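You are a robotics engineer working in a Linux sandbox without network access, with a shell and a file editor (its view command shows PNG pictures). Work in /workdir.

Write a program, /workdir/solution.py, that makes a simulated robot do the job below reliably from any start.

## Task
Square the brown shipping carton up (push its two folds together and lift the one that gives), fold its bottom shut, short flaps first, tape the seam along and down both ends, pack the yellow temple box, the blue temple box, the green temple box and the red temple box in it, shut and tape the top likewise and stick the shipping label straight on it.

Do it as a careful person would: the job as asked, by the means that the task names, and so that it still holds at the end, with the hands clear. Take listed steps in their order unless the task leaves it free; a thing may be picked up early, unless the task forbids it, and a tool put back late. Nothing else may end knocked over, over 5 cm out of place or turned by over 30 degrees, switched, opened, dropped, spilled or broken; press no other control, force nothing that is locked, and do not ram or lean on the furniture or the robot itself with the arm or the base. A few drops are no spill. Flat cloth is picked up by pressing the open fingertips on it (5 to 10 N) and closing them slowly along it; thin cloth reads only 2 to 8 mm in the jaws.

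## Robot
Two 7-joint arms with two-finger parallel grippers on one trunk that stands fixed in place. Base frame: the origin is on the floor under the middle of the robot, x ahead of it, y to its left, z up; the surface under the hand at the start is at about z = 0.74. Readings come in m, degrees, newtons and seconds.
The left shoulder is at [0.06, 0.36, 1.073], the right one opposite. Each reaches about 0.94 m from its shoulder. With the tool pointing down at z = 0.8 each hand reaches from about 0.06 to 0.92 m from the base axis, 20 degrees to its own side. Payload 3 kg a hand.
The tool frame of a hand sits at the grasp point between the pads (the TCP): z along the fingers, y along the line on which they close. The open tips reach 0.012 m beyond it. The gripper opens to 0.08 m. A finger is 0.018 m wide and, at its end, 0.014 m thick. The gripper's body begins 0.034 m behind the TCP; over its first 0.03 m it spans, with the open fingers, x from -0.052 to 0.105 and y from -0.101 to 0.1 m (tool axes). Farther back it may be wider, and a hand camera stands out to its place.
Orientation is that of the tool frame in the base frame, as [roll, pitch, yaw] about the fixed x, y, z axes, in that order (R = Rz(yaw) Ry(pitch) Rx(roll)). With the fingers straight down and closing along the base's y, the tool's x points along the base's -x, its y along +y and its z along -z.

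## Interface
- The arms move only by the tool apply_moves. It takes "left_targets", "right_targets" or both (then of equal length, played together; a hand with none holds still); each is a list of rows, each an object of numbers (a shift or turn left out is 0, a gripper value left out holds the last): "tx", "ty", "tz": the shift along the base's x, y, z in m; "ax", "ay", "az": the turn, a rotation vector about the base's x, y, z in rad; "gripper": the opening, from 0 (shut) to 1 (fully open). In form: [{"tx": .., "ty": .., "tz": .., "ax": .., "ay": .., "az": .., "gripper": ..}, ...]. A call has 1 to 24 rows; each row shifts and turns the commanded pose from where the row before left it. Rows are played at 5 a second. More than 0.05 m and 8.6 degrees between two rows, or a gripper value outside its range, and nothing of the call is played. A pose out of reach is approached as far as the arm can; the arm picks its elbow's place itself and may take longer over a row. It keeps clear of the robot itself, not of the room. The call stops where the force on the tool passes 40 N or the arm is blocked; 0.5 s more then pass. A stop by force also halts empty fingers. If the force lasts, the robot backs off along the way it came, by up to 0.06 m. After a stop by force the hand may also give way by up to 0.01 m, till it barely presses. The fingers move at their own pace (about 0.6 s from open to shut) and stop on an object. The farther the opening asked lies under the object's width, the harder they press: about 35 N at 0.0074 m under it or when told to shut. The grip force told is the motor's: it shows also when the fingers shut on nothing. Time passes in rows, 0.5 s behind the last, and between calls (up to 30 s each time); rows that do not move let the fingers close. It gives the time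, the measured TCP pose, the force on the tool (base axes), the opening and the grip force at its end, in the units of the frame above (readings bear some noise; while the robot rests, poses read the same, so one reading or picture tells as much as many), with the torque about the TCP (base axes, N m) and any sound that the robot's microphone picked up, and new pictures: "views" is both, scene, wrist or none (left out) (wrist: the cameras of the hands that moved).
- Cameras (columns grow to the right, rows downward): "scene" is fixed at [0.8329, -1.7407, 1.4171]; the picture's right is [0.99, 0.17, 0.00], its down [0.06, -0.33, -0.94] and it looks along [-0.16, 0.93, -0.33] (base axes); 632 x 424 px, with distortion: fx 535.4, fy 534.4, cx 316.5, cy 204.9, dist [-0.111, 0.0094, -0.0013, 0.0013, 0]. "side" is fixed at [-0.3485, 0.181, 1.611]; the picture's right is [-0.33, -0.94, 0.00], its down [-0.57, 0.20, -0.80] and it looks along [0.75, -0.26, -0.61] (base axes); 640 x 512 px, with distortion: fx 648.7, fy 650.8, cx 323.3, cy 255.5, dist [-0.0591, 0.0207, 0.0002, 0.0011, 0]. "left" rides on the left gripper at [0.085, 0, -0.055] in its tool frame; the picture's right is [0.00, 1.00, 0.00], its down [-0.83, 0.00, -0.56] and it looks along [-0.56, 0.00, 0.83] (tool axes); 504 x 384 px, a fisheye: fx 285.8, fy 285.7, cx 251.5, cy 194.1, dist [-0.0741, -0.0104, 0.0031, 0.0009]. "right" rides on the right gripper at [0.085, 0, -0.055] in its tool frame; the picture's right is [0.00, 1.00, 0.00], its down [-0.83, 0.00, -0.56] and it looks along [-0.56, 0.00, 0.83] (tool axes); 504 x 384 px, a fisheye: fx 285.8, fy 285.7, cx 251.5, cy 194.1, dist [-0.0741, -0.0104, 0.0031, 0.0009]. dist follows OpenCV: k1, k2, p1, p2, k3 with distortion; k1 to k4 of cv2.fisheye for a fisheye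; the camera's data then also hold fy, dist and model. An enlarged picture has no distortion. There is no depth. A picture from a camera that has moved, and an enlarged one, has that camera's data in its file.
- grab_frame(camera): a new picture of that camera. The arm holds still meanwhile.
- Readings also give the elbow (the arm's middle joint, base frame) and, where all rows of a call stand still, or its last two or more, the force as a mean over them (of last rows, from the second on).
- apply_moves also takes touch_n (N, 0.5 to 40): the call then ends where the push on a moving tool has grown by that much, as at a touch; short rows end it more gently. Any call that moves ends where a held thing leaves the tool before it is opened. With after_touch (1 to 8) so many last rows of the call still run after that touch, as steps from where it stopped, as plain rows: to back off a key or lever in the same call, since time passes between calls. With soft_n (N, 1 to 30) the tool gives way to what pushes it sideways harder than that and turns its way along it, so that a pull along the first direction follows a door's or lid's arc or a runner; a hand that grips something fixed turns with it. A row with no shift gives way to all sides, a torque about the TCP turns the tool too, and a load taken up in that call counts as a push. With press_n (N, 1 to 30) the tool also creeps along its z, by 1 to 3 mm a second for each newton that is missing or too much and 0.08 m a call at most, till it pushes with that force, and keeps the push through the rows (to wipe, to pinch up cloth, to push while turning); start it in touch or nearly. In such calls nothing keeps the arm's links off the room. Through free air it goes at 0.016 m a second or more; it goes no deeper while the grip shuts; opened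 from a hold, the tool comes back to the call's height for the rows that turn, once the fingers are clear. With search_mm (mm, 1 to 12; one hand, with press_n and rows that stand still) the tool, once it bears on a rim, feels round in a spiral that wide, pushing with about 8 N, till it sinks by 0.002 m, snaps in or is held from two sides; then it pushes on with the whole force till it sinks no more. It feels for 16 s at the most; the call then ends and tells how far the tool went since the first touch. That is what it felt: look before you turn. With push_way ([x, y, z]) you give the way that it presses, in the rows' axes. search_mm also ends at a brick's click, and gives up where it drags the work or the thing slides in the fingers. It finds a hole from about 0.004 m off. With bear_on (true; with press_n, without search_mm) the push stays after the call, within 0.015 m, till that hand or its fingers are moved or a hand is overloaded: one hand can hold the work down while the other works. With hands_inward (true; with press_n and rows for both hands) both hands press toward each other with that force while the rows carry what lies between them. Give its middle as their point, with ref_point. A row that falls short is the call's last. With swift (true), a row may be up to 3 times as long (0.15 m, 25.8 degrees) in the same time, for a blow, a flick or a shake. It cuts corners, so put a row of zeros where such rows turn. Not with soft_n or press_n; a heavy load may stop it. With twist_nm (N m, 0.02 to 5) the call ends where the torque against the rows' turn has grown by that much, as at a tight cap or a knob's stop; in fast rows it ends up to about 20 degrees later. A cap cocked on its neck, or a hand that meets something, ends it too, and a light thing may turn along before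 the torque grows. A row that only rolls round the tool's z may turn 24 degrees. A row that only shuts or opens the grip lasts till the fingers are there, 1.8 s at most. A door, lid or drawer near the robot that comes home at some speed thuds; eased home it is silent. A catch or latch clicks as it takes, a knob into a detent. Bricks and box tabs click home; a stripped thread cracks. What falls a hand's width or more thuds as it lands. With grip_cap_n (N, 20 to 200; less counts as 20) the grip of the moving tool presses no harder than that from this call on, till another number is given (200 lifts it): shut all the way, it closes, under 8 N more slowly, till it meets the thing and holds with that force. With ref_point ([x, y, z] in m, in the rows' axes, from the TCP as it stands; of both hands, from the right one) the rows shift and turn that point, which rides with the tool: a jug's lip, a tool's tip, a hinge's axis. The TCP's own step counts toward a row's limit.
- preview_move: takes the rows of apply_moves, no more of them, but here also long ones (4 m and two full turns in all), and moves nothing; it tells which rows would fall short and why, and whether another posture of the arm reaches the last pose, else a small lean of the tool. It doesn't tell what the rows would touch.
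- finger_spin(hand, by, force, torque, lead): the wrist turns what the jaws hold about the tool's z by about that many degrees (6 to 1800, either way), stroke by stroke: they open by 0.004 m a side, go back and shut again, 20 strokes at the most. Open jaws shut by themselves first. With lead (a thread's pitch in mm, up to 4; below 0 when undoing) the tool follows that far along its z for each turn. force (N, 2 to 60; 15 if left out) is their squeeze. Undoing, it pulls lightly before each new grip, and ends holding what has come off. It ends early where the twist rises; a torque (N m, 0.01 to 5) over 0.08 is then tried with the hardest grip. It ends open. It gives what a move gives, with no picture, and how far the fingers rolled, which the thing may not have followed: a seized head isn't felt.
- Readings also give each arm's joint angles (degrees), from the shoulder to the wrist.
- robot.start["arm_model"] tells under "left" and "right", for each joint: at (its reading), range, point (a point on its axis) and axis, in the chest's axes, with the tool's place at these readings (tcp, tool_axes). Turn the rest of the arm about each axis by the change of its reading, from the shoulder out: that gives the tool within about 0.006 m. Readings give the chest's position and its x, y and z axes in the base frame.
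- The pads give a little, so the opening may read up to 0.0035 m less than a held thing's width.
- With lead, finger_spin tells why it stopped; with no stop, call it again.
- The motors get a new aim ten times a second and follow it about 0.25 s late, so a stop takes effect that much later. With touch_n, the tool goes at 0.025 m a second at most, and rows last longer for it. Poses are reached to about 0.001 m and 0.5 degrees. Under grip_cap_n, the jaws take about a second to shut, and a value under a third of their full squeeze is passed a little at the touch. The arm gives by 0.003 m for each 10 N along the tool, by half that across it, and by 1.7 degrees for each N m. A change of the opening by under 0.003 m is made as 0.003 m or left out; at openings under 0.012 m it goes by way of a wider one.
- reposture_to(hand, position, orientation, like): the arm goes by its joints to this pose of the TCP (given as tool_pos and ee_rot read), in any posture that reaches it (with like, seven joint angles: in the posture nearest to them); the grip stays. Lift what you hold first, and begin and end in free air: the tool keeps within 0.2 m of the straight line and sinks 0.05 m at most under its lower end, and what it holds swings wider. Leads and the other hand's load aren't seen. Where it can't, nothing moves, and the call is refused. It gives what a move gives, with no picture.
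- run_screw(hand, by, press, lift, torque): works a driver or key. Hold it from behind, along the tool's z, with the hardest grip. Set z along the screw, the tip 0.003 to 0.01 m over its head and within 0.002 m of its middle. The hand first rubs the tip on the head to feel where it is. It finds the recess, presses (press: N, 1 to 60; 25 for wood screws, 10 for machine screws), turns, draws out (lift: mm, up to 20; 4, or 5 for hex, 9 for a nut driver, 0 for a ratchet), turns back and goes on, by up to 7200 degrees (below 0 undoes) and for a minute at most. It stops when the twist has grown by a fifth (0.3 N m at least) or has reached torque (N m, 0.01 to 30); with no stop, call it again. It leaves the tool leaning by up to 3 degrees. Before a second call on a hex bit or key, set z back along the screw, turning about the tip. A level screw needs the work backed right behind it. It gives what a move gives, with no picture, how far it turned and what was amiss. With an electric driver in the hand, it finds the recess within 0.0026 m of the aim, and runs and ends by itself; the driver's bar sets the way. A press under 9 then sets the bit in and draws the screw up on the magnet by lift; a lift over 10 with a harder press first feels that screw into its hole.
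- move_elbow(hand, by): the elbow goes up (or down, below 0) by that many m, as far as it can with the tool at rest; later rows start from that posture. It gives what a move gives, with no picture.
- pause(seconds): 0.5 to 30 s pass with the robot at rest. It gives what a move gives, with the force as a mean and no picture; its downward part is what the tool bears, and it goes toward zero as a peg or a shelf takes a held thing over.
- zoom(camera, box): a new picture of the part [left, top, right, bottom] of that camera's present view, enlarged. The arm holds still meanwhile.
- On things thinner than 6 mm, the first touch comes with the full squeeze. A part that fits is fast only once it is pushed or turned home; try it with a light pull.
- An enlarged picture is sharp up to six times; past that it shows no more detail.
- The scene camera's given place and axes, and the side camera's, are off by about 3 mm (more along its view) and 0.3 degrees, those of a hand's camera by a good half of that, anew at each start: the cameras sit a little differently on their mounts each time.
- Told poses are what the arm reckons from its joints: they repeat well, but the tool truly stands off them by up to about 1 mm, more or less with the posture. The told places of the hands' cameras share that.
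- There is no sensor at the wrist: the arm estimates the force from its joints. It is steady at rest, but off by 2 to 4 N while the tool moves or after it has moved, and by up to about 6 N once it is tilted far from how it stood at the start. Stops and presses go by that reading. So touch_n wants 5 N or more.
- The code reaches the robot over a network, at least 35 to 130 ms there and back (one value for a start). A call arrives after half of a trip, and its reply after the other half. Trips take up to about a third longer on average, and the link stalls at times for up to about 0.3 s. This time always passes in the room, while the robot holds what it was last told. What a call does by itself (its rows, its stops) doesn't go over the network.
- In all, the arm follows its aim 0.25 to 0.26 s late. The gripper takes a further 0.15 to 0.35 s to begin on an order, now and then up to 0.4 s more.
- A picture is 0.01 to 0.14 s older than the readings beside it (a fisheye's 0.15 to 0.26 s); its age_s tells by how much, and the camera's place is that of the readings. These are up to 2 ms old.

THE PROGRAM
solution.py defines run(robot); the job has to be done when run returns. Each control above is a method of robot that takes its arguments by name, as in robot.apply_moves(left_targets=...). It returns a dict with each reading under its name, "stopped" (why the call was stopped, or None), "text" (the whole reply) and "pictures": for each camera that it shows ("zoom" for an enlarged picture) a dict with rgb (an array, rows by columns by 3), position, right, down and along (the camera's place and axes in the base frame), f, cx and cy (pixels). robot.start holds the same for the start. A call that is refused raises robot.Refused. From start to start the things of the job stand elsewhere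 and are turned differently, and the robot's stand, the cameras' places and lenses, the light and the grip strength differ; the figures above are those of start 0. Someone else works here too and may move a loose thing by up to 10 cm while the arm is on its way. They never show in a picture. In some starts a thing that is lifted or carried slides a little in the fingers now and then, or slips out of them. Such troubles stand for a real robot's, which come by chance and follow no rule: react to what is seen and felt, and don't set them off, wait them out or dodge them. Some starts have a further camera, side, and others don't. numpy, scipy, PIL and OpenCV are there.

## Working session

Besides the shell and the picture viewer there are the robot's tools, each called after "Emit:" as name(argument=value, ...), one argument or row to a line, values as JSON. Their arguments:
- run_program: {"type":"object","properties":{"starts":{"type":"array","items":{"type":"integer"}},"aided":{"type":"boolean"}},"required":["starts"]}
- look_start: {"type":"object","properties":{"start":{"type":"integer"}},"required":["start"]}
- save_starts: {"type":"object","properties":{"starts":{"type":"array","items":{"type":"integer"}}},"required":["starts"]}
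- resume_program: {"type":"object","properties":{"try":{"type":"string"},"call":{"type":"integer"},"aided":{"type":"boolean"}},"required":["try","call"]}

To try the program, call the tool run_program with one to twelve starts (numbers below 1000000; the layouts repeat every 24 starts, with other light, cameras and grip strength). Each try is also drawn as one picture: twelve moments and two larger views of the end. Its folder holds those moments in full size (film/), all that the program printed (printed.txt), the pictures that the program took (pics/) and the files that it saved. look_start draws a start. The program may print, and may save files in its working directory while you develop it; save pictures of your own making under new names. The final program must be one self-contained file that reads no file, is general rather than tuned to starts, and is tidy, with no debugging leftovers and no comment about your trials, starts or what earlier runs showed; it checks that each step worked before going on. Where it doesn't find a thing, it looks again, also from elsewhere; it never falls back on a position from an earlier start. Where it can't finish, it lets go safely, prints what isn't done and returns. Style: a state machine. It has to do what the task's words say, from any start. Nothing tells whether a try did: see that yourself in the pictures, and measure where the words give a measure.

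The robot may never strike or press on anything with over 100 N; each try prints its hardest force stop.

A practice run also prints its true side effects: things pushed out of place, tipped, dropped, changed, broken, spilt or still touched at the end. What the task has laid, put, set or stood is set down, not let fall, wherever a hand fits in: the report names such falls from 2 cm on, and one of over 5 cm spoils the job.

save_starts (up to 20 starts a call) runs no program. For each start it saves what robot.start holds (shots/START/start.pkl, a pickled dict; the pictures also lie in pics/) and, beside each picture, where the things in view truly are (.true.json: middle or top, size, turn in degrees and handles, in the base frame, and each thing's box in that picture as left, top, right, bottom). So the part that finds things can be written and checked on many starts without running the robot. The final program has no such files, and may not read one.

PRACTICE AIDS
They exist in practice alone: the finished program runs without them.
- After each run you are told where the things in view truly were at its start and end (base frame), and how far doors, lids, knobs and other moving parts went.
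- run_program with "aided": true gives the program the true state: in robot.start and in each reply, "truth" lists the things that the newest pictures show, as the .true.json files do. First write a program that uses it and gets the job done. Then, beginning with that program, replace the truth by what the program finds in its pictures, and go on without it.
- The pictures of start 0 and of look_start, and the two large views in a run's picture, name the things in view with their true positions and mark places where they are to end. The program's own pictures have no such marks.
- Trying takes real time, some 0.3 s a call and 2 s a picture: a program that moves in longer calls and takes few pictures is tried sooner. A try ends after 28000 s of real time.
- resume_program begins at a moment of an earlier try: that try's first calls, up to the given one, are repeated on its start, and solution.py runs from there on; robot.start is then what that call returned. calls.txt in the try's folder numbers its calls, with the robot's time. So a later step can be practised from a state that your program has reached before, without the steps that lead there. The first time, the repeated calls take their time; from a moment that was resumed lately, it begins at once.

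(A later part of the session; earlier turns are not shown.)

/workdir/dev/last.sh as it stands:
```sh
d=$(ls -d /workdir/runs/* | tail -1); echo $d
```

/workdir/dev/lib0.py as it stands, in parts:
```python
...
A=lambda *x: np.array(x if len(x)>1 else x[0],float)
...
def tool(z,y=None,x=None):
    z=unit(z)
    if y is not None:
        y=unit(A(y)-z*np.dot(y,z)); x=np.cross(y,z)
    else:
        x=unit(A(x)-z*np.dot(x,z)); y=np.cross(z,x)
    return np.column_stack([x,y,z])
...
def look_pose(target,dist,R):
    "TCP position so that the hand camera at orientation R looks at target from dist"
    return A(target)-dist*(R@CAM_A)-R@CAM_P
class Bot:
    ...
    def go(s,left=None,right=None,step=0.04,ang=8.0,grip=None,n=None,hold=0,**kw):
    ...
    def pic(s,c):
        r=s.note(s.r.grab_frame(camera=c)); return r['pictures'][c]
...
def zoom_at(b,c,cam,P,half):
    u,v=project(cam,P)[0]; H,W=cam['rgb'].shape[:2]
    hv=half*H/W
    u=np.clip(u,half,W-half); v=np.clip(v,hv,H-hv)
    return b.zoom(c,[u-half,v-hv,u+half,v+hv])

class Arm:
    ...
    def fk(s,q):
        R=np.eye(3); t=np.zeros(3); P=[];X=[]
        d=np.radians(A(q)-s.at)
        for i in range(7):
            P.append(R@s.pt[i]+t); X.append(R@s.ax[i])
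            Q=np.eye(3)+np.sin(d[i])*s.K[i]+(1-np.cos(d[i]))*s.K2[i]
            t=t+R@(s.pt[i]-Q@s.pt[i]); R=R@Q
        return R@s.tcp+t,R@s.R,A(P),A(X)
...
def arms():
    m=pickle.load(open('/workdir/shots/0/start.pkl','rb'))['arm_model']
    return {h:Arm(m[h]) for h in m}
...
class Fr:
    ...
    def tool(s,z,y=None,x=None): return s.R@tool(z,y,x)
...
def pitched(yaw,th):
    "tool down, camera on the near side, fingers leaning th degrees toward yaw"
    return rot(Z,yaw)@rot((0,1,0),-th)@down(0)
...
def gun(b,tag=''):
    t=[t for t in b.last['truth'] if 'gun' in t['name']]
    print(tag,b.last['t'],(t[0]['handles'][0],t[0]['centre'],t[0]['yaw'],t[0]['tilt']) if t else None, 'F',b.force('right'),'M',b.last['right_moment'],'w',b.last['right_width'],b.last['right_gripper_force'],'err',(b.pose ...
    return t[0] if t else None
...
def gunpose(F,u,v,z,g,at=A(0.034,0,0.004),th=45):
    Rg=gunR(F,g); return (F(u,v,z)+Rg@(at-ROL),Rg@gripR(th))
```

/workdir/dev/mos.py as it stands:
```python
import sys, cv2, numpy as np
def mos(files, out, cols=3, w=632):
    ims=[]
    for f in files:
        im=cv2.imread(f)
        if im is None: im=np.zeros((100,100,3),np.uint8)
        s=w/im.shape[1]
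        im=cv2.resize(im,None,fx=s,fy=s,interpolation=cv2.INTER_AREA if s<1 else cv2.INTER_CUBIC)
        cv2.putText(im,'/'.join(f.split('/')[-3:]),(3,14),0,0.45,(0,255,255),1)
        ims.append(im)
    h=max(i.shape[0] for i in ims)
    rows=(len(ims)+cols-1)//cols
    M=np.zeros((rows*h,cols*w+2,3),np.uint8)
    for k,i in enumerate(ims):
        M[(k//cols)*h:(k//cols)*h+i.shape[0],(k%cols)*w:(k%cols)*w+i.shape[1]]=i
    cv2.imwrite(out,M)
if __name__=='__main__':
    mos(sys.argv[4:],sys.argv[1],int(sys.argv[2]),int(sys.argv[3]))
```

Emit:
resume_program(
  try="014_start3",
  call=30,
  aided=true,
)

```text
start 3: the program ran to its end; ended at 68 s after 17 calls; force stops 0; side effects: ship gun is still touched; picture: runs/015_start3/film.png
truly, at the start (base frame, m): brown shipping carton middle [0.645, -0.168, 0.742], turned -45.0 degrees; yellow temple box middle [0.457, -0.094, 0.757], turned 47.0 degrees; brown shipping carton inside top [0.613, -0.2, 0.828], turned -45.0 degrees; blue temple box middle [0.401, -0.038, 0.757], turned 43.0 degrees; green temple box middle [0.564, 0.012, 0.757], turned 46.0 degrees; red temple box middle [0.507, 0.068, 0.757], turned 43.0 degrees; shipping label middle [0.634, 0.139, 0.815], turned -45.0 degrees; label feeder middle [0.653, 0.158, 0.777], turned -45.0 degrees; brown shipping carton left bottom flap middle [0.556, -0.207, 0.749], turned to 0.0 degrees (shut 90.0, open 0.0); brown shipping carton front bottom flap middle [0.578, -0.235, 0.742], turned to 0.0 degrees (shut 90.0, open 0.0); brown shipping carton left wall middle [0.62, -0.144, 0.749], turned to 2.0 degrees (shut 90.0, open 0.0); brown shipping carton back bottom flap middle [0.699, -0.355, 0.752], turned to 0.0 degrees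 (shut 90.0, open 0.0); brown shipping carton left top flap middle [0.684, -0.08, 0.749], turned to 0.0 degrees (shut 90.0, open 0.0); brown shipping carton front top flap middle [0.711, -0.102, 0.742], turned to 0.0 degrees (shut 90.0, open 0.0); brown shipping carton right bottom flap middle [0.726, -0.377, 0.745], turned to -0.0 degrees (shut 90.0, open 0.0); brown shipping carton back wall middle [0.765, -0.289, 0.752], turned to 178.0 degrees (shut 90.0, open 0.0)
truly, at the end (base frame, m): brown shipping carton middle [0.645, -0.168, 0.742], turned -45.0 degrees; yellow temple box middle [0.457, -0.094, 0.757], turned 47.0 degrees; brown shipping carton inside top [0.613, -0.2, 0.828], turned -45.0 degrees; blue temple box middle [0.401, -0.038, 0.757], turned 43.0 degrees; green temple box middle [0.564, 0.012, 0.757], turned 46.0 degrees; red temple box middle [0.507, 0.068, 0.757], turned 43.0 degrees; shipping label middle [0.634, 0.139, 0.815], turned -45.0 degrees; red tape gun middle [0.672, -0.196, 0.915], turned -45.0 degrees; brown shipping carton left wall middle [0.62, -0.144, 0.749], turned to 2.0 degrees (shut 90.0, open 0.0); brown shipping carton left top flap middle [0.684, -0.08, 0.749], turned to 0.0 degrees (shut 90.0, open 0.0); brown shipping carton left bottom flap middle [0.556, -0.207, 0.749], turned to 0.0 degrees (shut 90.0, open 0.0); brown shipping carton front top flap middle [0.711, -0.102, 0.742], turned to 0.0 degrees (shut 90.0, open 0.0); brown shipping carton front bottom flap middle [0.578, -0.235, 0.742], turned to 0.0 degrees (shut 90.0, open 0.0); brown shipping carton back wall middle [0.765, -0.289, 0.752], turned to 178.0 degrees (shut 90.0, open 0.0); label feeder middle [0.653, 0.158, 0.777], turned -45.0 degrees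; brown shipping carton back bottom flap middle [0.699, -0.355, 0.752], turned to 0.0 degrees (shut 90.0, open 0.0)
truly, parts that move: brown shipping carton left bottom flap turns from 90 (shut) to 0 (open) degrees: 0 at the start, 0 to 0 on the way, 0 at the end; brown shipping carton front bottom flap turns from 90 (shut) to 0 (open) degrees: 0 at the start, 0 to 0 on the way, 0 at the end; brown shipping carton left wall turns from 90 (shut) to 0 (open) degrees: 2 at the start, 2 to 2 on the way, 2 at the end; brown shipping carton back bottom flap turns from 90 (shut) to 0 (open) degrees: 0 at the start, 0 to 0 on the way, 0 at the end; brown shipping carton left top flap turns from 90 (shut) to 0 (open) degrees: 0 at the start, 0 to 0 on the way, 0 at the end; brown shipping carton front top flap turns from 90 (shut) to 0 (open) degrees: 0 at the start, 0 to 0 on the way, 0 at the end; brown shipping carton right bottom flap turns from 90 (shut) to 0 (open) degrees: -0 at the start, -0 to -0 on the way, -0 at the end; brown shipping carton back wall turns from 90 (shut) to 0 (open) degrees: 178 at the start, 178 to 178 on the way, 178 at the end
pose 55.9 ([0.629, -0.152, 1.079], [0.684, -0.208, 1.025], -45.0, 90) F [-0.3  1.2 -5.4] M [-0.1, 0.32, -0.29] w 0.022 21.6 err [-0.    -0.001 -0.001] [ 92.  21. -73. 118. 164.   3. -15.] None
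pose 57.3 ([0.723, -0.246, 1.022], [0.756, -0.281, 0.94], -45.0, 90) F [ 1.8 -0.3 -5.1] M [0.0, 0.24, -0.18] w 0.022 21.7 err [-0.    -0.001  0.   ] [ 41.  22. -31. 115. 100.  18.  52.] None
touch 60.2 ([0.724, -0.246, 0.996], [0.757, -0.281, 0.914], -46.0, 90) F [-0.4  0.5 -2.8] M [-0.13, 0.17, -0.16] w 0.022 22.0 err [0. 0. 0.] [ 40.  25. -30. 114. 104.  19.  48.] stopped in row 11 (right hand): the force on the tool changed by as much as was asked; the commanded pose now lies on the row's line, as far along as the tool got
z 0.024406128563948193
0.13 62.6 ([0.701, -0.225, 0.997], [0.736, -0.26, 0.915], -45.0, 90) F [ 1.4 -1.4 -2. ] M [0.03, -0.1, -0.16] w 0.022 21.6 err [-0.    -0.001  0.001] [ 43.  22. -30. 117. 110.  16.  43.] None
 t=62.6 C[0.    0.    0.003] yaw0 tilt1 babof=0 batf=0 baw=178 fbof=0 ftf=0 lbof=0 ltf=0 lw=2 | l[-0.108  0.     0.14 ] F[-2. -0. -0.] w80| r[ 0.092 -0.004  0.225] F[ 2.  0. -2.] w22
0.1 64.8 ([0.68, -0.204, 0.997], [0.714, -0.238, 0.915], -45.0, 90) F [ 0.  -0.3 -0.1] M [-0.24, -0.2, -0.19] w 0.022 21.8 err [-0.001 -0.001  0.001] [ 45.  20. -29. 119. 114.  14.  39.] None
 t=64.8 C[0.    0.    0.002] yaw0 tilt0 babof=0 batf=0 baw=178 fbof=0 ftf=0 lbof=0 ltf=0 lw=2 | l[-0.108  0.     0.14 ] F[-2. -0. -0.] w80| r[ 0.062 -0.004  0.225] F[ 0. -0. -0.] w22
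0.04 68.0 ([0.638, -0.162, 0.997], [0.672, -0.196, 0.915], -45.0, 90) F [1.  1.1 2.2] M [-0.23, 0.17, -0.32] w 0.022 21.9 err [-0.    -0.001  0.   ] [ 51.  16. -28. 122. 126.   9.  30.] None
 t=68.0 C[0.    0.    0.002] yaw0 tilt0 babof=0 baw=178 fbof=0 ftf=0 lbof=0 ltf=0 lw=2 | l[-0.108  0.     0.14 ] F[-1. -0. -1.] w80| r[ 0.002 -0.004  0.225] F[-0.  1.  2.] w22
```

```bash
cd /workdir; d=runs/015_start3; python3 dev/mos.py dev/m.png 3 520 $d/pics/*zoom.png $(ls $d/pics/*_left.png | sed -n 2p); cat $d/calls.txt | tail -3
```

```text
45 68.0 s apply_moves
46 68.1 s grab_frame
47 68.2 s zoom
```

View /workdir/dev/m.png

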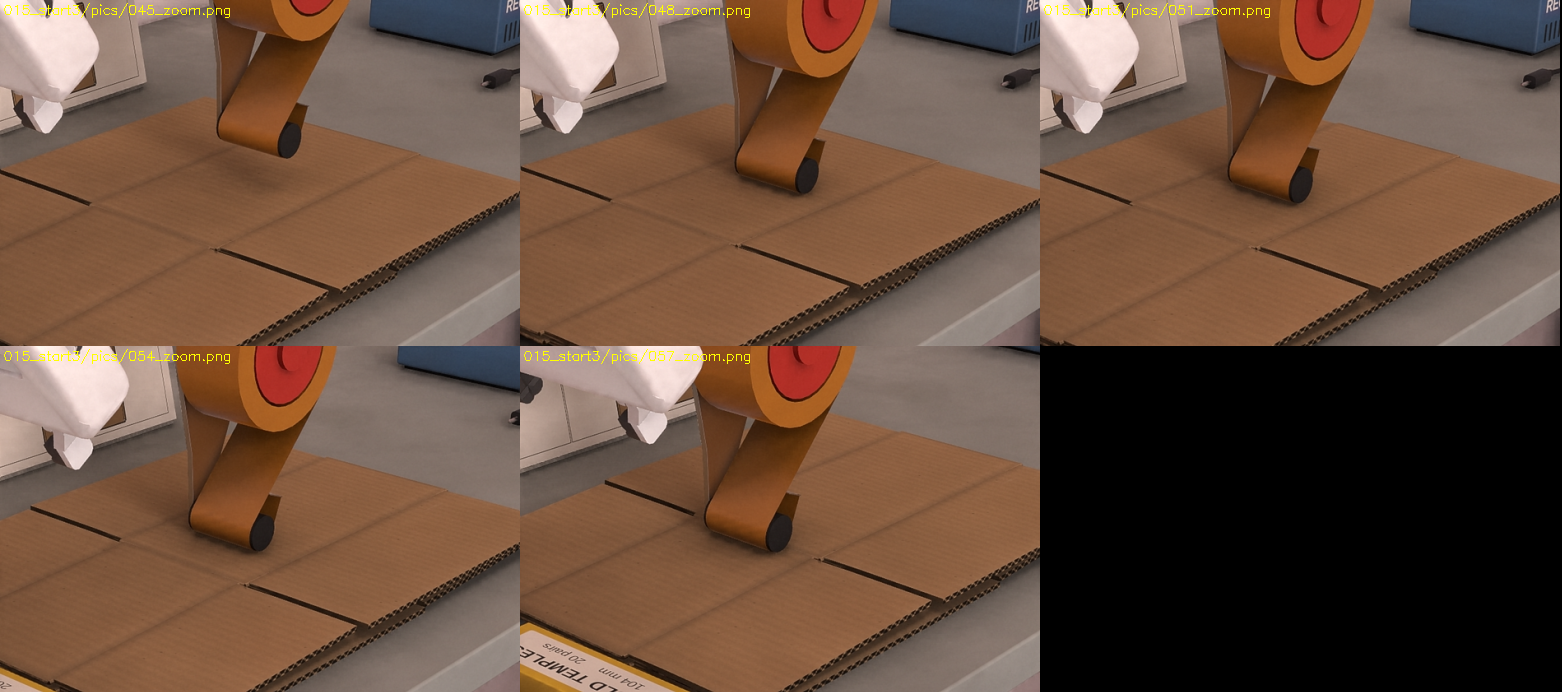

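```bash
cd /workdir; cat > solution.py <<'E'
import sys; sys.path.insert(0,'/workdir/dev')
from lib0 import *
def run(robot):
    b=Bot(robot)
    F=Fr((0.645,-0.168,0.74),-45)
    R=F.R@pitched(0,35)
    b.go(left=(look_pose(F(-0.05,0,0.02),0.33,R),R))
    def see(u,z=0.02):
        cam=b.pic('scene'); zoom_at(b,'scene',cam,F(u,0,z),70)
    b.go(right=[gunpose(F,0.04,0,0.04,20),gunpose(F,0.09,0,0.04,10)])
    b.go(right=gunpose(F,0.09,0,0.0205,10),step=0.004,hold=8,views='wrist'); gun(b,'press'); see(0.09)
    b.go(right=gunpose(F,0.05,0,0.0205,10),step=0.004,hold=2,views='wrist'); gun(b,'roll'); see(0.07)
    b.go(right=gunpose(F,0.05,0,0.04,10),step=0.004,hold=2,views='wrist'); gun(b,'up'); see(0.07)
    b.go(right=gunpose(F,0.09,0,0.04,-45),views='wrist'); gun(b,'tilt')
    b.go(right=gunpose(F,0.09,0,0.0215,-45),step=0.004,hold=8,views='wrist'); gun(b,'press'); see(0.09)
    b.go(right=gunpose(F,0.09,0,0.0215,-20),ang=4,hold=2,views='wrist'); gun(b,'turn'); see(0.09)
    b.go(right=gunpose(F,0.04,0,0.0215,-20),step=0.004,hold=2,views='wrist'); gun(b,'roll'); see(0.07)
E
```

```text
(no output)
```

Emit:
resume_program(
  try="015_start3",
  call=47,
  aided=true,
)

```text
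start 3: the program ran to its end; ended at 94 s after 21 calls; force stops 0; side effects: ship gun is still touched; picture: runs/016_start3/film.png
truly, at the start (base frame, m): brown shipping carton middle [0.645, -0.168, 0.742], turned -45.0 degrees; yellow temple box middle [0.457, -0.094, 0.757], turned 47.0 degrees; brown shipping carton inside top [0.613, -0.2, 0.828], turned -45.0 degrees; blue temple box middle [0.401, -0.038, 0.757], turned 43.0 degrees; green temple box middle [0.564, 0.012, 0.757], turned 46.0 degrees; red temple box middle [0.507, 0.068, 0.757], turned 43.0 degrees; shipping label middle [0.634, 0.139, 0.815], turned -45.0 degrees; label feeder middle [0.653, 0.158, 0.777], turned -45.0 degrees; brown shipping carton left bottom flap middle [0.556, -0.207, 0.749], turned to 0.0 degrees (shut 90.0, open 0.0); brown shipping carton front bottom flap middle [0.578, -0.235, 0.742], turned to 0.0 degrees (shut 90.0, open 0.0); brown shipping carton left wall middle [0.62, -0.144, 0.749], turned to 2.0 degrees (shut 90.0, open 0.0); brown shipping carton back bottom flap middle [0.699, -0.355, 0.752], turned to 0.0 degrees (shut 90.0, open 0.0); brown shipping carton left top flap middle [0.684, -0.08, 0.749], turned to 0.0 degrees (shut 90.0, open 0.0); brown shipping carton front top flap middle [0.711, -0.102, 0.742], turned to 0.0 degrees (shut 90.0, open 0.0); brown shipping carton right bottom flap middle [0.726, -0.377, 0.745], turned to -0.0 degrees (shut 90.0, open 0.0); brown shipping carton back wall middle [0.765, -0.289, 0.752], turned to 178.0 degrees (shut 90.0, open 0.0)
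truly, at the end (base frame, m): brown shipping carton middle [0.645, -0.168, 0.742], turned -45.0 degrees; yellow temple box middle [0.457, -0.094, 0.757], turned 47.0 degrees; brown shipping carton inside top [0.613, -0.2, 0.828], turned -45.0 degrees; blue temple box middle [0.401, -0.038, 0.757], turned 43.0 degrees; green temple box middle [0.564, 0.012, 0.757], turned 46.0 degrees; red temple box middle [0.507, 0.068, 0.757], turned 43.0 degrees; shipping label middle [0.634, 0.139, 0.815], turned -45.0 degrees; red tape gun middle [0.741, -0.263, 0.878], turned 135.0 degrees; brown shipping carton back wall middle [0.765, -0.289, 0.752], turned to 178.0 degrees (shut 90.0, open 0.0); brown shipping carton right wall middle [0.79, -0.314, 0.745], turned to 2.0 degrees (shut 90.0, open 0.0); brown shipping carton back bottom flap middle [0.699, -0.355, 0.752], turned to 0.0 degrees (shut 90.0, open 0.0); brown shipping carton back top flap middle [0.831, -0.222, 0.752], turned to 0.0 degrees (shut 90.0, open 0.0); brown shipping carton right bottom flap middle [0.726, -0.377, 0.745], turned to 0.0 degrees (shut 90.0, open 0.0); brown shipping carton right top flap middle [0.853, -0.25, 0.745], turned to 0.0 degrees (shut 90.0, open 0.0); brown shipping carton left wall middle [0.62, -0.144, 0.749], turned to 2.0 degrees (shut 90.0, open 0.0); brown shipping carton front bottom flap middle [0.578, -0.235, 0.742], turned to 0.0 degrees (shut 90.0, open 0.0)
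truly, parts that move: brown shipping carton left bottom flap turns from 90 (shut) to 0 (open) degrees: 0 at the start, 0 to 0 on the way, 0 at the end; brown shipping carton front bottom flap turns from 90 (shut) to 0 (open) degrees: 0 at the start, 0 to 0 on the way, 0 at the end; brown shipping carton left wall turns from 90 (shut) to 0 (open) degrees: 2 at the start, 2 to 2 on the way, 2 at the end; brown shipping carton back bottom flap turns from 90 (shut) to 0 (open) degrees: 0 at the start, 0 to 0 on the way, 0 at the end; brown shipping carton left top flap turns from 90 (shut) to 0 (open) degrees: 0 at the start, 0 to 0 on the way, 0 at the end; brown shipping carton front top flap turns from 90 (shut) to 0 (open) degrees: 0 at the start, 0 to 0 on the way, 0 at the end; brown shipping carton right bottom flap turns from 90 (shut) to 0 (open) degrees: -0 at the start, -0 to -0 on the way, 0 at the end; brown shipping carton back wall turns from 90 (shut) to 0 (open) degrees: 178 at the start, 178 to 178 on the way, 178 at the end
press 74.2 ([0.703, -0.226, 1.002], [0.726, -0.249, 0.913], -45.0, 90) F [1.3 0.2 5.7] M [0.0, 0.34, 0.03] w 0.022 22.2 err [ 0.001 -0.     0.005] [ 37.  20. -26. 118.  94.  22.  62.] None
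roll 77.3 ([0.675, -0.198, 1.002], [0.699, -0.221, 0.913], -45.0, 90) F [ 2.3 -0.5  5.2] M [-0.03, 0.02, -0.14] w 0.022 22.0 err [ 0.001 -0.001  0.005] [ 40.  17. -24. 122.  99.  18.  58.] None
up 80.3 ([0.675, -0.197, 1.017], [0.698, -0.22, 0.928], -46.0, 90) F [ 1.5  1.  -5.6] M [0.02, 0.25, -0.41] w 0.022 21.7 err [ 0.  0. -0.] [ 40.  15. -24. 122.  94.  17.  63.] None
tilt 83.3 ([0.843, -0.364, 0.923], [0.805, -0.325, 0.845], 135.0, 90) F [ 1.  -0.2 -4.9] M [-0.19, -0.1, -0.06] w 0.022 22.4 err [0.    0.002 0.   ] [  3.  58. -24.  66.  81.  85. 112.] None
press 86.5 ([0.844, -0.365, 0.914], [0.806, -0.326, 0.836], 135.0, 90) F [ 2.1 -3.1 12.5] M [-0.13, 0.43, 0.15] w 0.022 22.3 err [0.001 0.    0.01 ] [  2.  60. -23.  65.  82.  85. 112.] None
turn 89.1 ([0.788, -0.309, 0.972], [0.775, -0.296, 0.879], 136.0, 90) F [ 0.9  0.5 -0.1] M [0.11, 0.34, -0.09] w 0.0221 21.6 err [-0.     0.001  0.001] [ 21.  37. -30.  97.  81.  61.  92.] None
roll 93.6 ([0.753, -0.275, 0.972], [0.741, -0.262, 0.878], 135.0, 90) F [ 0.1  0.  -0.4] M [0.31, 0.34, -0.11] w 0.0221 21.5 err [0.001 0.    0.   ] [ 26.  31. -29. 105.  82.  56.  90.] None
```

```bash
cd /workdir; d=$(sh dev/last.sh); python3 dev/mos.py dev/m.png 3 480 $d/pics/*zoom.png
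```

```text
(no output)
```

View /workdir/dev/m.png

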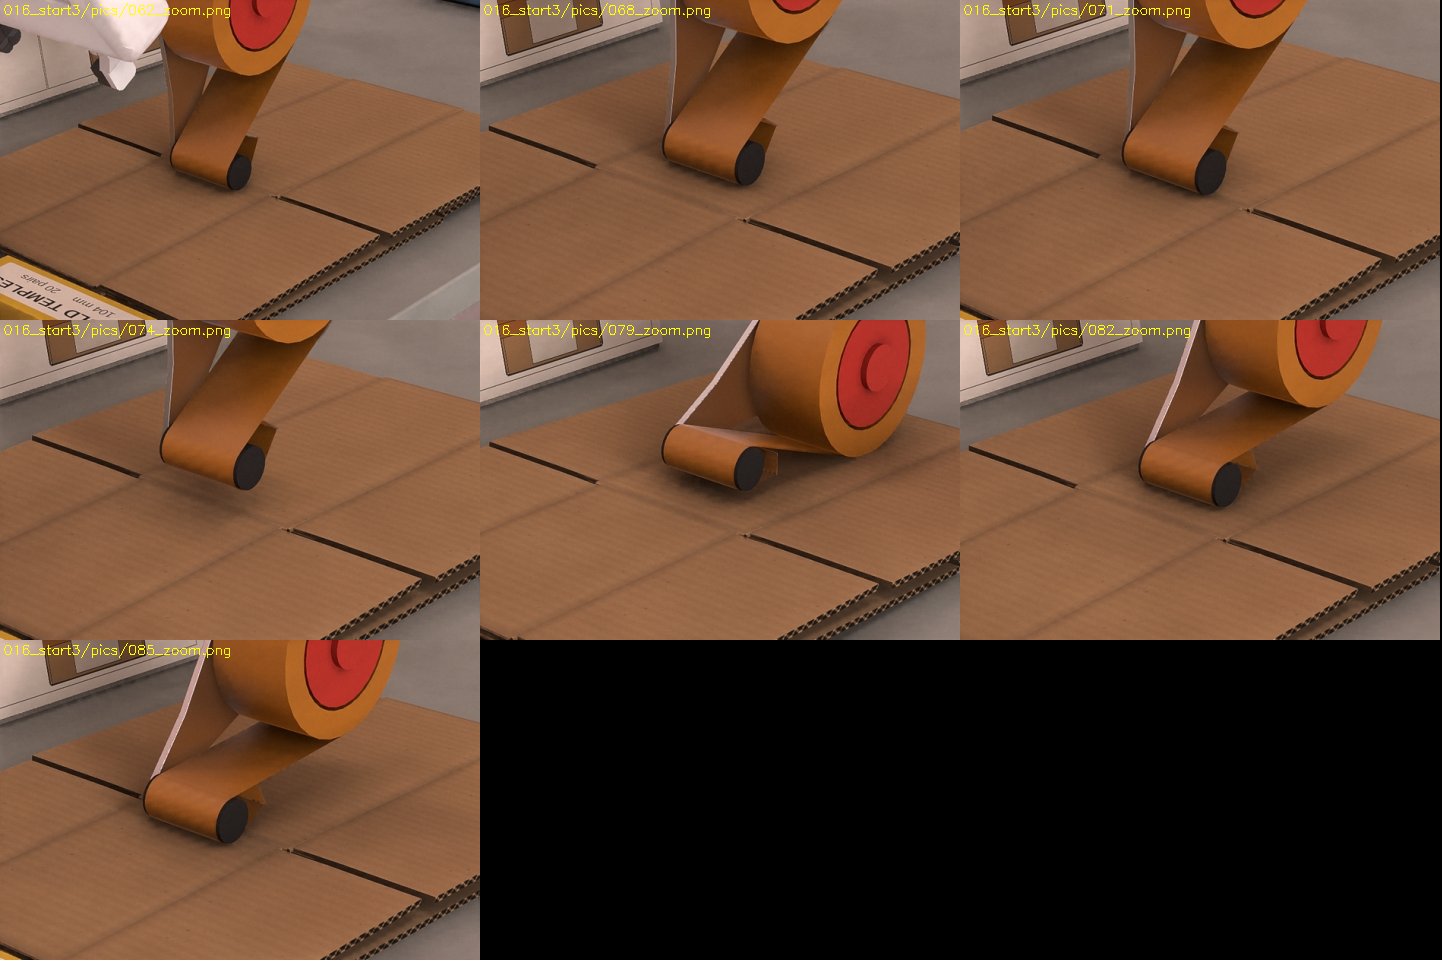

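```bash
cd /workdir
cat runs/010_start3/solution.py; cut -c1-260 runs/010_start3/printed.txt; cut -c1-260 runs/011_start3/printed.txt; python3 dev/mos.py dev/m.png 3 520 runs/010_start3/film/11* runs/011_start3/film/0[5789]* runs/011_start3/film/11*
```

```text
import sys; sys.path.insert(0,'/workdir/dev')
from lib0 import *
def run(robot):
    b=Bot(robot)
    F=Fr((0.645,-0.168,0.74),-45)
    RL=F.R@rot([0,1,0],-18)@down(0); RR=F.R@rot([1,0,0],25)@down(90)
    v=-0.01
    off=(0.009,0,0.012); offl=(0.009,0,0.012)
    b.go(left=(F(-0.14,v,0.12),RL,0),right=(F(0.32,v-0.03,0.12),RR,0))
    b.go(left=tip(F(-0.143,v,0.001),RL,offl),right=tip(F(0.315,v,0.002),RR,off),step=0.025)
    b.go(left=tip(F(-0.139,v,0.001),RL,offl))
    b.go(right=tip(F(0.295,v,0.002),RR,off),step=0.002,touch_n=5); rep(b,F)
    u0=F.loc(b.pose('right')[0])[0]
    def arc(a,du=0,dz=0):
        t=np.radians(a); return F(u0-0.17*(1-np.cos(t))-0.001+du,v,0.002+0.17*(np.sin(t)-0.035)+dz)
    b.go(right=[tip(arc(a),RR,off) for a in (5,10,20,30,45)],step=0.01,views='scene'); rep(b,F,45)
    RV=F.R@down(90)
    b.go(right=tip(arc(60,0.002,-0.012),RV,off),step=0.01,views='scene'); rep(b,F,60)
    b.go(right=tip(arc(70,0.012,-0.036),RV,off),step=0.005,views='scene'); rep(b,F,70)
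    for a in (76,83,90,97,104,111):
        b.go(right=tip(arc(a,0.012+(a-70)*0.001,-0.039),RV,off),step=0.005,views='scene'); rep(b,F,a)
    b.pic('side')
 t=9.6 C[-0.004 -0.001  0.002] yaw0 tilt0 baw=178 fbof=0 lbof=0 ltf=0 lw=2 rbof=-0 rtf=-0 rw=2 | l[-0.135 -0.01   0.015] F[-1.  0. -1.] w0| r[ 0.3   -0.008  0.018] F[ 2. -2.  0.] w0 STOP stopped in row 10 (right hand): the force on the tool changed by as much 
45 t=13.0 C[-0.004 -0.001  0.002] yaw0 tilt0 babof=0 baw=135 fbof=0 lbof=0 ltf=0 lw=45 rbof=-0 rtf=-0 rw=45 | l[-0.137 -0.01   0.014] F[-6. -1. -0.] w0| r[ 0.251 -0.007  0.132] F[ 6. -0.  2.] w0
60 t=14.4 C[-0.002  0.001  0.002] yaw0 tilt0 babof=0 baw=120 fbof=0 lbof=0 ltf=0 lw=60 rbof=-0 rtf=-0 rw=60 | l[-0.137 -0.01   0.014] F[-5. -1. -1.] w0| r[ 0.219 -0.001  0.145] F[ 6. -0.  5.] w0
70 t=16.0 C[-0.003 -0.     0.002] yaw0 tilt0 babof=0 baw=116 fbof=0 lbof=0 ltf=0 lw=64 rbof=-0 rtf=-0 rw=64 | l[-0.137 -0.01   0.014] F[-7. -0. -1.] w0| r[ 0.208 -0.     0.15 ] F[16. -1. 29.] w0
76 t=17.2 C[-0.004  0.001  0.002] yaw0 tilt0 babof=0 baw=112 fbof=0 lbof=0 ltf=0 lw=68 rbof=-0 rtf=-0 rw=68 | l[-0.138 -0.01   0.014] F[-7. -0. -1.] w0| r[ 0.197 -0.001  0.154] F[15. -2. 30.] w0
83 t=18.3 C[-0.004  0.001  0.002] yaw0 tilt0 babof=0 baw=107 fbof=0 lbof=0 ltf=0 lw=73 rbof=-0 rtf=-0 rw=73 | l[-0.139 -0.01   0.015] F[-14.  -1.  -1.] w0| r[ 0.185 -0.001  0.158] F[17. -4. 33.] w0
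90 t=19.8 C[-0.005  0.001  0.002] yaw0 tilt0 babof=0 baw=105 fbof=0 lbof=0 ltf=0 lw=75 rbof=-0 rtf=-0 rw=75 | l[-0.142 -0.01   0.015] F[-5. -3.  2.] w0| r[ 0.175 -0.     0.162] F[ 4. -1.  2.] w0 STOP stopped in row 3 (right hand): the force on the tool passed 
97 t=22.1 C[-0.006  0.001  0.002] yaw0 tilt0 babof=0 baw=100 fbof=0 lbof=0 ltf=0 lw=80 rbof=-0 rtf=-0 rw=80 | l[-0.147 -0.009  0.015] F[-6. -0.  2.] w0| r[0.162 0.    0.165] F[ 5. -1.  4.] w0 STOP stopped in row 8 (right hand): the force on the tool passed its
104 t=24.1 C[-0.006  0.001  0.002] yaw0 tilt0 babof=0 baw=97 fbof=0 lbof=0 ltf=0 lw=83 rbof=-0 rtf=-0 rw=83 | l[-0.149 -0.008  0.015] F[-6.  1.  1.] w0| r[0.153 0.    0.166] F[ 5. -0.  5.] w0 STOP stopped in row 8 (right hand): the force on the tool passed its
111 t=26.1 C[-0.005  0.002  0.002] yaw0 tilt0 babof=0 batf=0 baw=94 lbof=0 ltf=0 lw=86 rbof=-0 rtf=-0 rw=86 | l[-0.153 -0.008  0.015] F[-3. -0.  2.] w0| r[0.143 0.    0.168] F[ 3. -2.  6.] w0 STOP stopped in row 7 (right hand): the force on the tool passed its
 t=26.1 C[-0.005  0.002  0.002] yaw0 tilt0 babof=0 batf=0 baw=94 lbof=0 ltf=0 lw=86 rbof=-0 rtf=-0 rw=86 | l[-0.152 -0.008  0.015] F[-3. -0.  2.] w0| r[0.143 0.001 0.168] F[ 3. -2.  6.] w0 STOP stopped in row 7 (right hand): the force on the tool passed its li
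press t=28.6 C[-0.005  0.002  0.002] yaw0 tilt0 babof=0 batf=0 baw=94 lbof=0 ltf=0 lw=86 rbof=-0 rtf=-0 rw=86 | l[-0.152 -0.008  0.015] F[-1.  1.  1.] w0| r[0.144 0.001 0.168] F[ 4. -3. 16.] w0
['chest position: [-0.0003, 0.0001, 1.0731]', 'chest axes: [[1.0, 0.0, 0.0004], [0.0, 1.0, -0.0001], [-0.0004, 0.0001, 1.0]]', 'stops so far: 4, the hardest at 48 N']
left off t=32.9 C[-0.005  0.002  0.002] yaw0 tilt0 babof=0 batf=0 baw=94 fbof=0 ftf=0 lw=86 rbof=-0 rtf=-0 rw=86 | l[-0.36  -0.011  0.2  ] F[ 0.  1. -2.] w0| r[0.145 0.001 0.168] F[ 2. -3. 16.] w0
95 t=34.9 C[-0.03   0.003  0.002] yaw0 tilt0 babof=0 batf=0 baw=90 fbof=0 ftf=0 lw=90 rbof=-0 rtf=-0 rw=90 | l[-0.36  -0.011  0.2  ] F[ 0.  1. -2.] w0| r[0.116 0.    0.159] F[ 2. -2.  5.] w0
105 t=37.1 C[-0.043  0.004  0.002] yaw0 tilt0 babof=0 batf=0 baw=83 fbof=0 ftf=0 lw=97 rbof=-0 rtf=-0 rw=97 | l[-0.36  -0.011  0.2  ] F[ 0.  1. -2.] w0| r[0.087 0.001 0.142] F[ 2. -3. 14.] w0
115 t=39.3 C[-0.037  0.004  0.002] yaw0 tilt0 babof=0 batf=0 baw=70 fbof=0 ftf=0 lw=110 rbof=-0 rtf=-0 rw=110 | l[-0.36  -0.011  0.2  ] F[ 0.  1. -2.] w0| r[0.058 0.001 0.134] F[1. 1. 6.] w0
125 t=41.5 C[-0.027  0.003  0.004] yaw0 tilt1 babof=-0 batf=0 baw=49 fbof=0 ftf=0 lw=131 rbof=-0 rtf=-0 rw=131 | l[-0.36  -0.011  0.2  ] F[ 0.  1. -2.] w0| r[0.033 0.    0.111] F[ 1. -1.  2.] w0
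135 t=43.7 C[-0.04   0.004  0.005] yaw0 tilt1 babof=-1 batf=-0 baw=45 fbof=0 ftf=0 lw=135 rbof=-0 rtf=-0 rw=135 | l[-0.36  -0.011  0.2  ] F[ 1.  1. -1.] w0| r[0.013 0.002 0.104] F[ 7. -2. 16.] w0
142 t=45.5 C[-0.052  0.005  0.005] yaw0 tilt1 babof=-1 batf=-0 baw=45 fbof=0 ftf=0 lw=135 rbof=-0 rtf=-0 rw=135 | l[-0.36  -0.011  0.2  ] F[ 0.  1. -1.] w0| r[-0.     0.002  0.104] F[ 9.  0. 14.] w0
off t=50.3 C[-0.045  0.003  0.002] yaw1 tilt0 babof=-1 batf=-0 baw=93 lbof=1 ltf=1 lw=87 rbof=-0 rtf=-0 rw=87 | l[-0.36  -0.011  0.2  ] F[ 0.  1. -1.] w0| r[0.135 0.001 0.175] F[ 0. -1.  1.] w0
off t=51.9 C[-0.045  0.003  0.002] yaw1 tilt0 babof=-1 batf=-0 baw=93 lbof=1 ltf=1 lw=87 rbof=-0 rtf=-0 rw=87 | l[-0.359 -0.011  0.2  ] F[ 0.  1. -1.] w0| r[0.185 0.001 0.255] F[-0.  1. -0.] w0
wait t=72.5 C[-0.045  0.003  0.002] yaw1 tilt0 babof=-1 batf=-0 baw=93 lbof=1 ltf=1 lw=87 rbof=-0 rtf=-0 rw=87 | l[-0.36  -0.011  0.2  ] F[ 0.  1. -1.] w0| r[0.185 0.001 0.255] F[-1.  1.  0.] w0
```

View /workdir/dev/m.png

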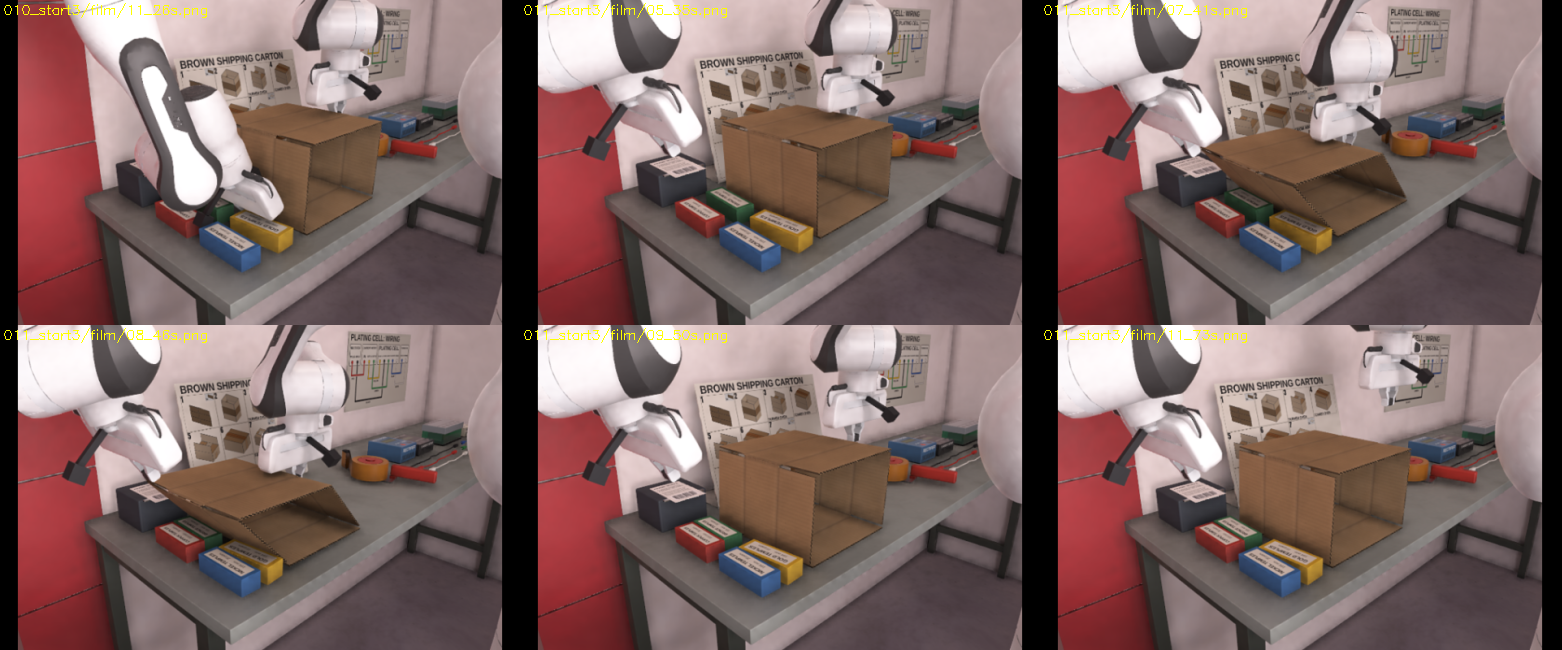

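```bash
cd /workdir; python3 - <<'E'
import sys; sys.path.insert(0,'dev')
from lib0 import *
AR=arms()
for h in AR:
    a=AR[h]
    p,R,P,X=a.fk([0,0,0,0,0,0,0]); print(h,p,R.round(3).tolist()); print(np.c_[P,X])
for s in (0,3,7,12):
    st=pickle.load(open(f'shots/{s}/start.pkl','rb')); m=st['arm_model']; a=Arm(m['right'],st['chest position']); p,R,P,X=a.fk([0]*7); print(s,st['chest position'],p,P[1])
E
```

```text
left [-0.0281  0.3599  1.98  ] [[1.0, 0.0, 0.0], [-0.0, 1.0, -0.0], [-0.0, 0.0, 1.0]]
[[ 0.06    0.36    1.073   0.      0.     -1.    ]
 [ 0.06    0.36    1.073   0.      1.      0.    ]
 [ 0.0599  0.36    1.389   0.      0.     -1.    ]
 [ 0.1424  0.36    1.389   0.      1.      0.    ]
 [ 0.0598  0.3599  1.773   0.0001  0.0001 -1.    ]
 [ 0.0598  0.3599  1.773  -0.      1.      0.0001]
 [-0.0281  0.3599  1.88   -0.0001  0.0001 -1.    ]]
right [-0.0281 -0.36    1.98  ] [[1.0, -0.0, -0.0], [0.0, 1.0, -0.0], [0.0, 0.0, 1.0]]
[[ 0.06   -0.36    1.073   0.      0.      1.    ]
 [ 0.06   -0.36    1.073   0.      1.      0.    ]
 [ 0.06   -0.36    1.389   0.     -0.      1.    ]
 [ 0.1425 -0.36    1.389  -0.0001  1.      0.0001]
 [ 0.06   -0.3601  1.773  -0.0001 -0.0001  1.    ]
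 [ 0.06   -0.3601  1.773  -0.0001  1.      0.0001]
 [-0.028  -0.3601  1.88   -0.0001 -0.0001  1.    ]]
0 [-0.0, -0.0, 1.0729] [-0.0281 -0.36    1.9799] [ 0.06   -0.36    1.0729]
3 [0.0001, 0.0, 1.0731] [-0.0278 -0.3599  1.98  ] [ 0.0601 -0.36    1.0731]
7 [-0.0001, -0.0001, 1.0729] [-0.0281 -0.3601  1.9799] [ 0.0599 -0.3601  1.0729]
12 [-0.0001, -0.0001, 1.0729] [-0.028  -0.3602  1.9798] [ 0.0599 -0.3601  1.0729]
```

```bash
cd /workdir; cat > dev/kin.py <<'E'
from lib0 import *
LO=A(-164,-99,-164,6,-164,-33,-209); HI=A(164,99,164,174,164,179,119)
SH={'right':A(0.06,-0.36,1.073),'left':A(0.06,0.36,1.073)}
MIR=np.diag([1.,-1,1])
def Rzs(a):
    c,s=np.cos(a),np.sin(a); o,l=np.zeros_like(a),np.ones_like(a)
    return np.stack([c,-s,o,s,c,o,o,o,l],-1).reshape(a.shape+(3,3))
def Rys(a):
    c,s=np.cos(a),np.sin(a); o,l=np.zeros_like(a),np.ones_like(a)
    return np.stack([c,o,s,o,l,o,-s,o,c],-1).reshape(a.shape+(3,3))
def chain(h,q):
    "points: shoulder, upper, elbow, fore, wrist, o7, tcp; R"
    q=np.radians(np.atleast_2d(A(q))); R=Rzs(q[:,0])@Rys(q[:,1]); P=[np.zeros((len(q),3))]
    P.append(R@A(0,0,.316)); R=R@Rzs(q[:,2]); P.append(P[-1]+R@A(.0825,0,0)); R=R@Rys(q[:,3])
    P.append(P[-1]+R@A(-.0825,0,0.08)); P.append(P[-1]+R@A(0,0,.304)); R=R@Rzs(q[:,4])@Rys(q[:,5])
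    P.append(P[-1]+R@A(-.088,0,0)); R=R@Rzs(q[:,6]); P.append(P[-1]+R@A(0,0,.207))
    P=np.stack(P,1)
    if h=='left': P=P@MIR; R=MIR@R@MIR
    return P+SH[h],R
def iks(h,p,R,n=330,flip=False):
    "all postures (degrees) within the joint ranges"
    d=A(p)-SH[h]
    if h=='left': d=MIR@d; R=MIR@R@MIR
    q7=np.radians(np.linspace(LO[6],HI[6],n)); R6=R@Rzs(-q7)
    W=d-0.207*R[:,2]+0.088*R6[:,:,0]
    a,b=np.hypot(.0825,.316),np.hypot(.0825,.384)
    c=((W**2).sum(1)-a*a-b*b)/(2*a*b); ok=np.abs(c)<1
    q4=np.arccos(np.clip(c,-1,1))+np.arctan2(.0825,.316)+np.arctan2(.0825,.384)
    w4=Rys(-q4)@A(.0825,0,.316)+A(-.0825,0,.384)
    e=np.einsum('nji,nj->ni',R6,W); r=np.hypot(e[:,0],e[:,2]); ok&=np.abs(w4[:,2])<r
    out=[]
    for s in(1,-1):
        q6=-np.arctan2(e[:,0],e[:,2])+s*np.arccos(np.clip(w4[:,2]/r,-1,1))
        q5=np.arctan2(-e[:,1]*np.sign(w4[:,0]),(e[:,0]*np.cos(q6)+e[:,2]*np.sin(q6))*np.sign(w4[:,0]))
        R3=R6@Rys(-q6)@Rzs(-q5)@Rys(-q4)
        q2=np.arccos(np.clip(R3[:,2,2],-1,1)); q1=np.arctan2(R3[:,1,2],R3[:,0,2]); q3=np.arctan2(R3[:,2,1],-R3[:,2,0])
        for f in(0,1):
            Q=np.column_stack([q1+f*np.pi,q2*(1-2*f),q3+f*np.pi,q4,q5,q6,q7])
            Q[:,:6]=(Q[:,:6]+np.pi)%(2*np.pi)-np.pi
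            Q=np.degrees(Q[ok]); out.append(Q[((Q>LO)&(Q<HI)).all(1)])
    return np.vstack(out)
def margin(Q):
    m=np.minimum(Q-LO,HI-Q); m[...,3]=np.minimum(m[...,3],Q[...,3]-27); return m.min(-1)
def dense(W,step=0.03,ang=6):
    out=[W[0]]
    for (p,R),(q,S) in zip(W[:-1],W[1:]):
        rv=Rot.from_matrix(S@R.T).as_rotvec(); k=int(max(1,np.ceil(np.linalg.norm(q-p)/step),np.ceil(np.degrees(np.linalg.norm(rv))/ang)))
        out+=[(p+(q-p)*i/k,Rot.from_rotvec(rv*i/k).as_matrix()@R) for i in range(1,k+1)]
    return out
def best_path(h,W,jump=18,q0=None,score=None):
    "max-min joint margin along a path"
    D=dense(W); back=[]; QS=[]
    for k,(p,R) in enumerate(D):
        Q=iks(h,p,R); Q=Q[np.abs(Q[:,0])<110]
        if k==0 and q0 is not None and len(Q): Q=Q[[np.abs(Q-q0).sum(1).argmin()]]
        if not len(Q): return -1,f'unreachable {k}/{len(D)}'
        m=margin(Q) if score is None else score(Q,k/len(D))
        if k==0: v=m; c=np.zeros(len(Q))
        else:
            d=np.abs(Q[:,None]-QS[-1][None]).max(2)
            t=np.where(d<jump,np.minimum(v[None],m[:,None]),-99); cc=c[None]+d**2*1e-4
            i=(t-cc).argmax(1); r=np.arange(len(Q)); v=t[r,i]; c=cc[r,i]; back.append(i)
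            if v.max()<-90: return -1,f'broken {k}/{len(D)}'
        QS.append(Q)
    i=(v-c).argmax(); m=v[i]; P=[QS[-1][i]]
    for k in range(len(D)-2,-1,-1): i=back[k][i]; P.append(QS[k][i])
    return m,A(P[::-1])
def track(h,W,q0):
    "nearest-posture tracking, like a local controller"
    q=A(q0); P=[]
    for p,R in dense(W,0.015,3):
        Q=iks(h,p,R,n=660)
        if not len(Q): return -1,A(P)
        d=((Q-q)**2).sum(1); i=d.argmin()
        if P and d[i]>35**2: return -2,A(P)
        q=Q[i]; P.append(q)
    return margin(A(P)).min(),A(P)
def fq(q): return '['+' '.join(f'{x:.0f}' for x in q)+']'
E
python3 - <<'E'
import sys; sys.path.insert(0,'dev')
from kin import *
AR=arms()
for h in AR:
    q=A(20,30,-20,100,40,50,-30); p,R,_,_=AR[h].fk(q); P,S=chain(h,q); print(p,P[0,-1],np.abs(R-S[0]).max())
    Q=iks(h,p,R); print(len(Q),Q[np.abs(Q-q).sum(1).argmin()])
F=Fr((0.645,-0.168,0.74),-45)
m,P=track('right',[gunpose(F,0.16,0,0.024,20),gunpose(F,0.04,0,0.024,20)],A(40,25,-30,114,104,19,48)); print(m,fq(P[0]),fq(P[-1]),'true [51 16 -28 122 126 9 30]')
m,P=track('right',[gunpose(F,0.05,0,0.04,10),gunpose(F,0.09,0,0.04,-45)],A(40,15,-24,122,94,17,63)); print(m,fq(P[0]),fq(P[-1]),'true [3 58 -24 66 81 85 112]')
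m,P=track('right',[gunpose(F,0.12,0,0.15,45),gunpose(F,0.16,0,0.05,20)],A(92,21,-73,118,164,3,-15)); print(m,fq(P[0]),fq(P[-1]),'true [41 22 -31 115 100 18 52]')
E
```

```text
[0.7408 0.2863 0.9418] [0.7409 0.2864 0.9417] 0.0001331599805921846
152 [ 18.8061  29.7578 -18.5731 100.0855  39.1409  49.6499 -29.5471]
[ 0.7409 -0.2863  0.9418] [ 0.7409 -0.2864  0.9417] 0.00011179193896029838
152 [ 18.7772  29.7673 -18.5444 100.0738  39.1327  49.6363 -29.5471]
37.97825911502255 [39 24 -29 114 105 19 46] [50 16 -28 122 126 9 30] true [51 16 -28 122 126 9 30]
6.470409711684397 [42 15 -26 122 95 17 63] [15 67 -49 66 102 97 113] true [3 58 -24 66 81 85 112]
0.6570357945751084 [92 21 -73 118 163 3 -15] [45 23 -35 115 100 20 52] true [41 22 -31 115 100 18 52]
```

```bash
cd /workdir; python3 - <<'E'
import sys; sys.path.insert(0,'dev')
from kin import *
F=Fr((0.645,-0.168,0.74),-45)
for u,z in((-0.035,0.172),(0.13,0.10)):
 for pit in(0,20,35):
  for side in(1,-1):
   for yw in (0,-30):
    R0=F.R@rot((1,0,0),-pit)@tool((-np.sin(np.radians(yw)),np.cos(np.radians(yw)),0),x=(side,0,0)); R1=rot(F.u,pit-90)@R0
    W=[(F(u,-0.117,z)-0.08*R0[:,2],R0),(F(u,-0.117,z),R0),(F(u,-0.09,z+0.1),rot(F.u,-30)@R0),(F(u,0.06,0.3),R1),(F(u,0.06,0.255),R1)]
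    m,P=best_path('right',W)
    print(u,pit,side,yw,round(m),P if m<0 else (fq(P[0]),fq(P[-1]),round(track('right',W,P[0])[0])))
E
```

```text
-0.035 0 1 0 -1 broken 13/21
-0.035 0 1 -30 -1 unreachable 5/22
-0.035 0 -1 0 19 ('[-104 79 75 155 103 17 -110]', '[-104 -44 113 96 43 70 43]', -2)
-0.035 0 -1 -30 -1 unreachable 5/22
-0.035 20 1 0 9 ('[-100 80 71 147 -155 2 -36]', '[-33 52 76 95 -53 75 -82]', -2)
-0.035 20 1 -30 -1 unreachable 0/18
-0.035 20 -1 0 24 ('[-98 62 89 150 140 6 -124]', '[-107 -39 118 97 37 67 46]', -2)
-0.035 20 -1 -30 -1 unreachable 0/18
-0.035 35 1 0 27 ('[-95 54 79 147 -136 -1 -31]', '[-33 52 76 95 -53 75 -82]', -2)
-0.035 35 1 -30 7 ('[-100 43 104 164 -152 41 11]', '[-31 75 95 103 -102 104 -66]', 6)
-0.035 35 -1 0 25 ('[-97 38 104 149 127 2 -85]', '[-104 -44 113 96 43 70 43]', -2)
-0.035 35 -1 -30 7 ('[-45 -80 98 164 152 40 -1]', '[-85 -76 90 104 58 63 41]', 6)
0.13 0 1 0 -1 broken 8/21
0.13 0 1 -30 -1 broken 15/22
0.13 0 -1 0 43 ('[-62 44 37 131 97 64 -82]', '[11 38 -0 75 0 68 56]', 42)
0.13 0 -1 -30 2 ('[-33 31 19 148 149 83 -97]', '[71 76 -86 90 61 60 32]', -2)
0.13 20 1 0 13 ('[-95 81 70 143 0 -3 -190]', '[-5 40 23 74 -15 69 -116]', 13)
0.13 20 1 -30 -1 broken 12/18
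0.13 20 -1 0 40 ('[-67 34 50 134 97 40 -71]', '[28 40 -24 74 16 69 48]', 40)
0.13 20 -1 -30 1 ('[-1 16 -4 148 159 58 -93]', '[71 72 -82 90 55 57 34]', -2)
0.13 35 1 0 28 ('[-90 69 65 137 -64 3 -120]', '[-19 47 45 73 -33 73 -108]', 26)
0.13 35 1 -30 2 ('[-96 85 72 143 -161 37 -35]', '[-35 84 98 89 -114 102 -85]', 1)
0.13 35 -1 0 40 ('[-42 18 32 134 95 36 -54]', '[32 41 -30 74 20 70 46]', 40)
0.13 35 -1 -30 3 ('[74 34 -69 145 158 45 -65]', '[71 79 -89 89 64 62 31]', 3)
```

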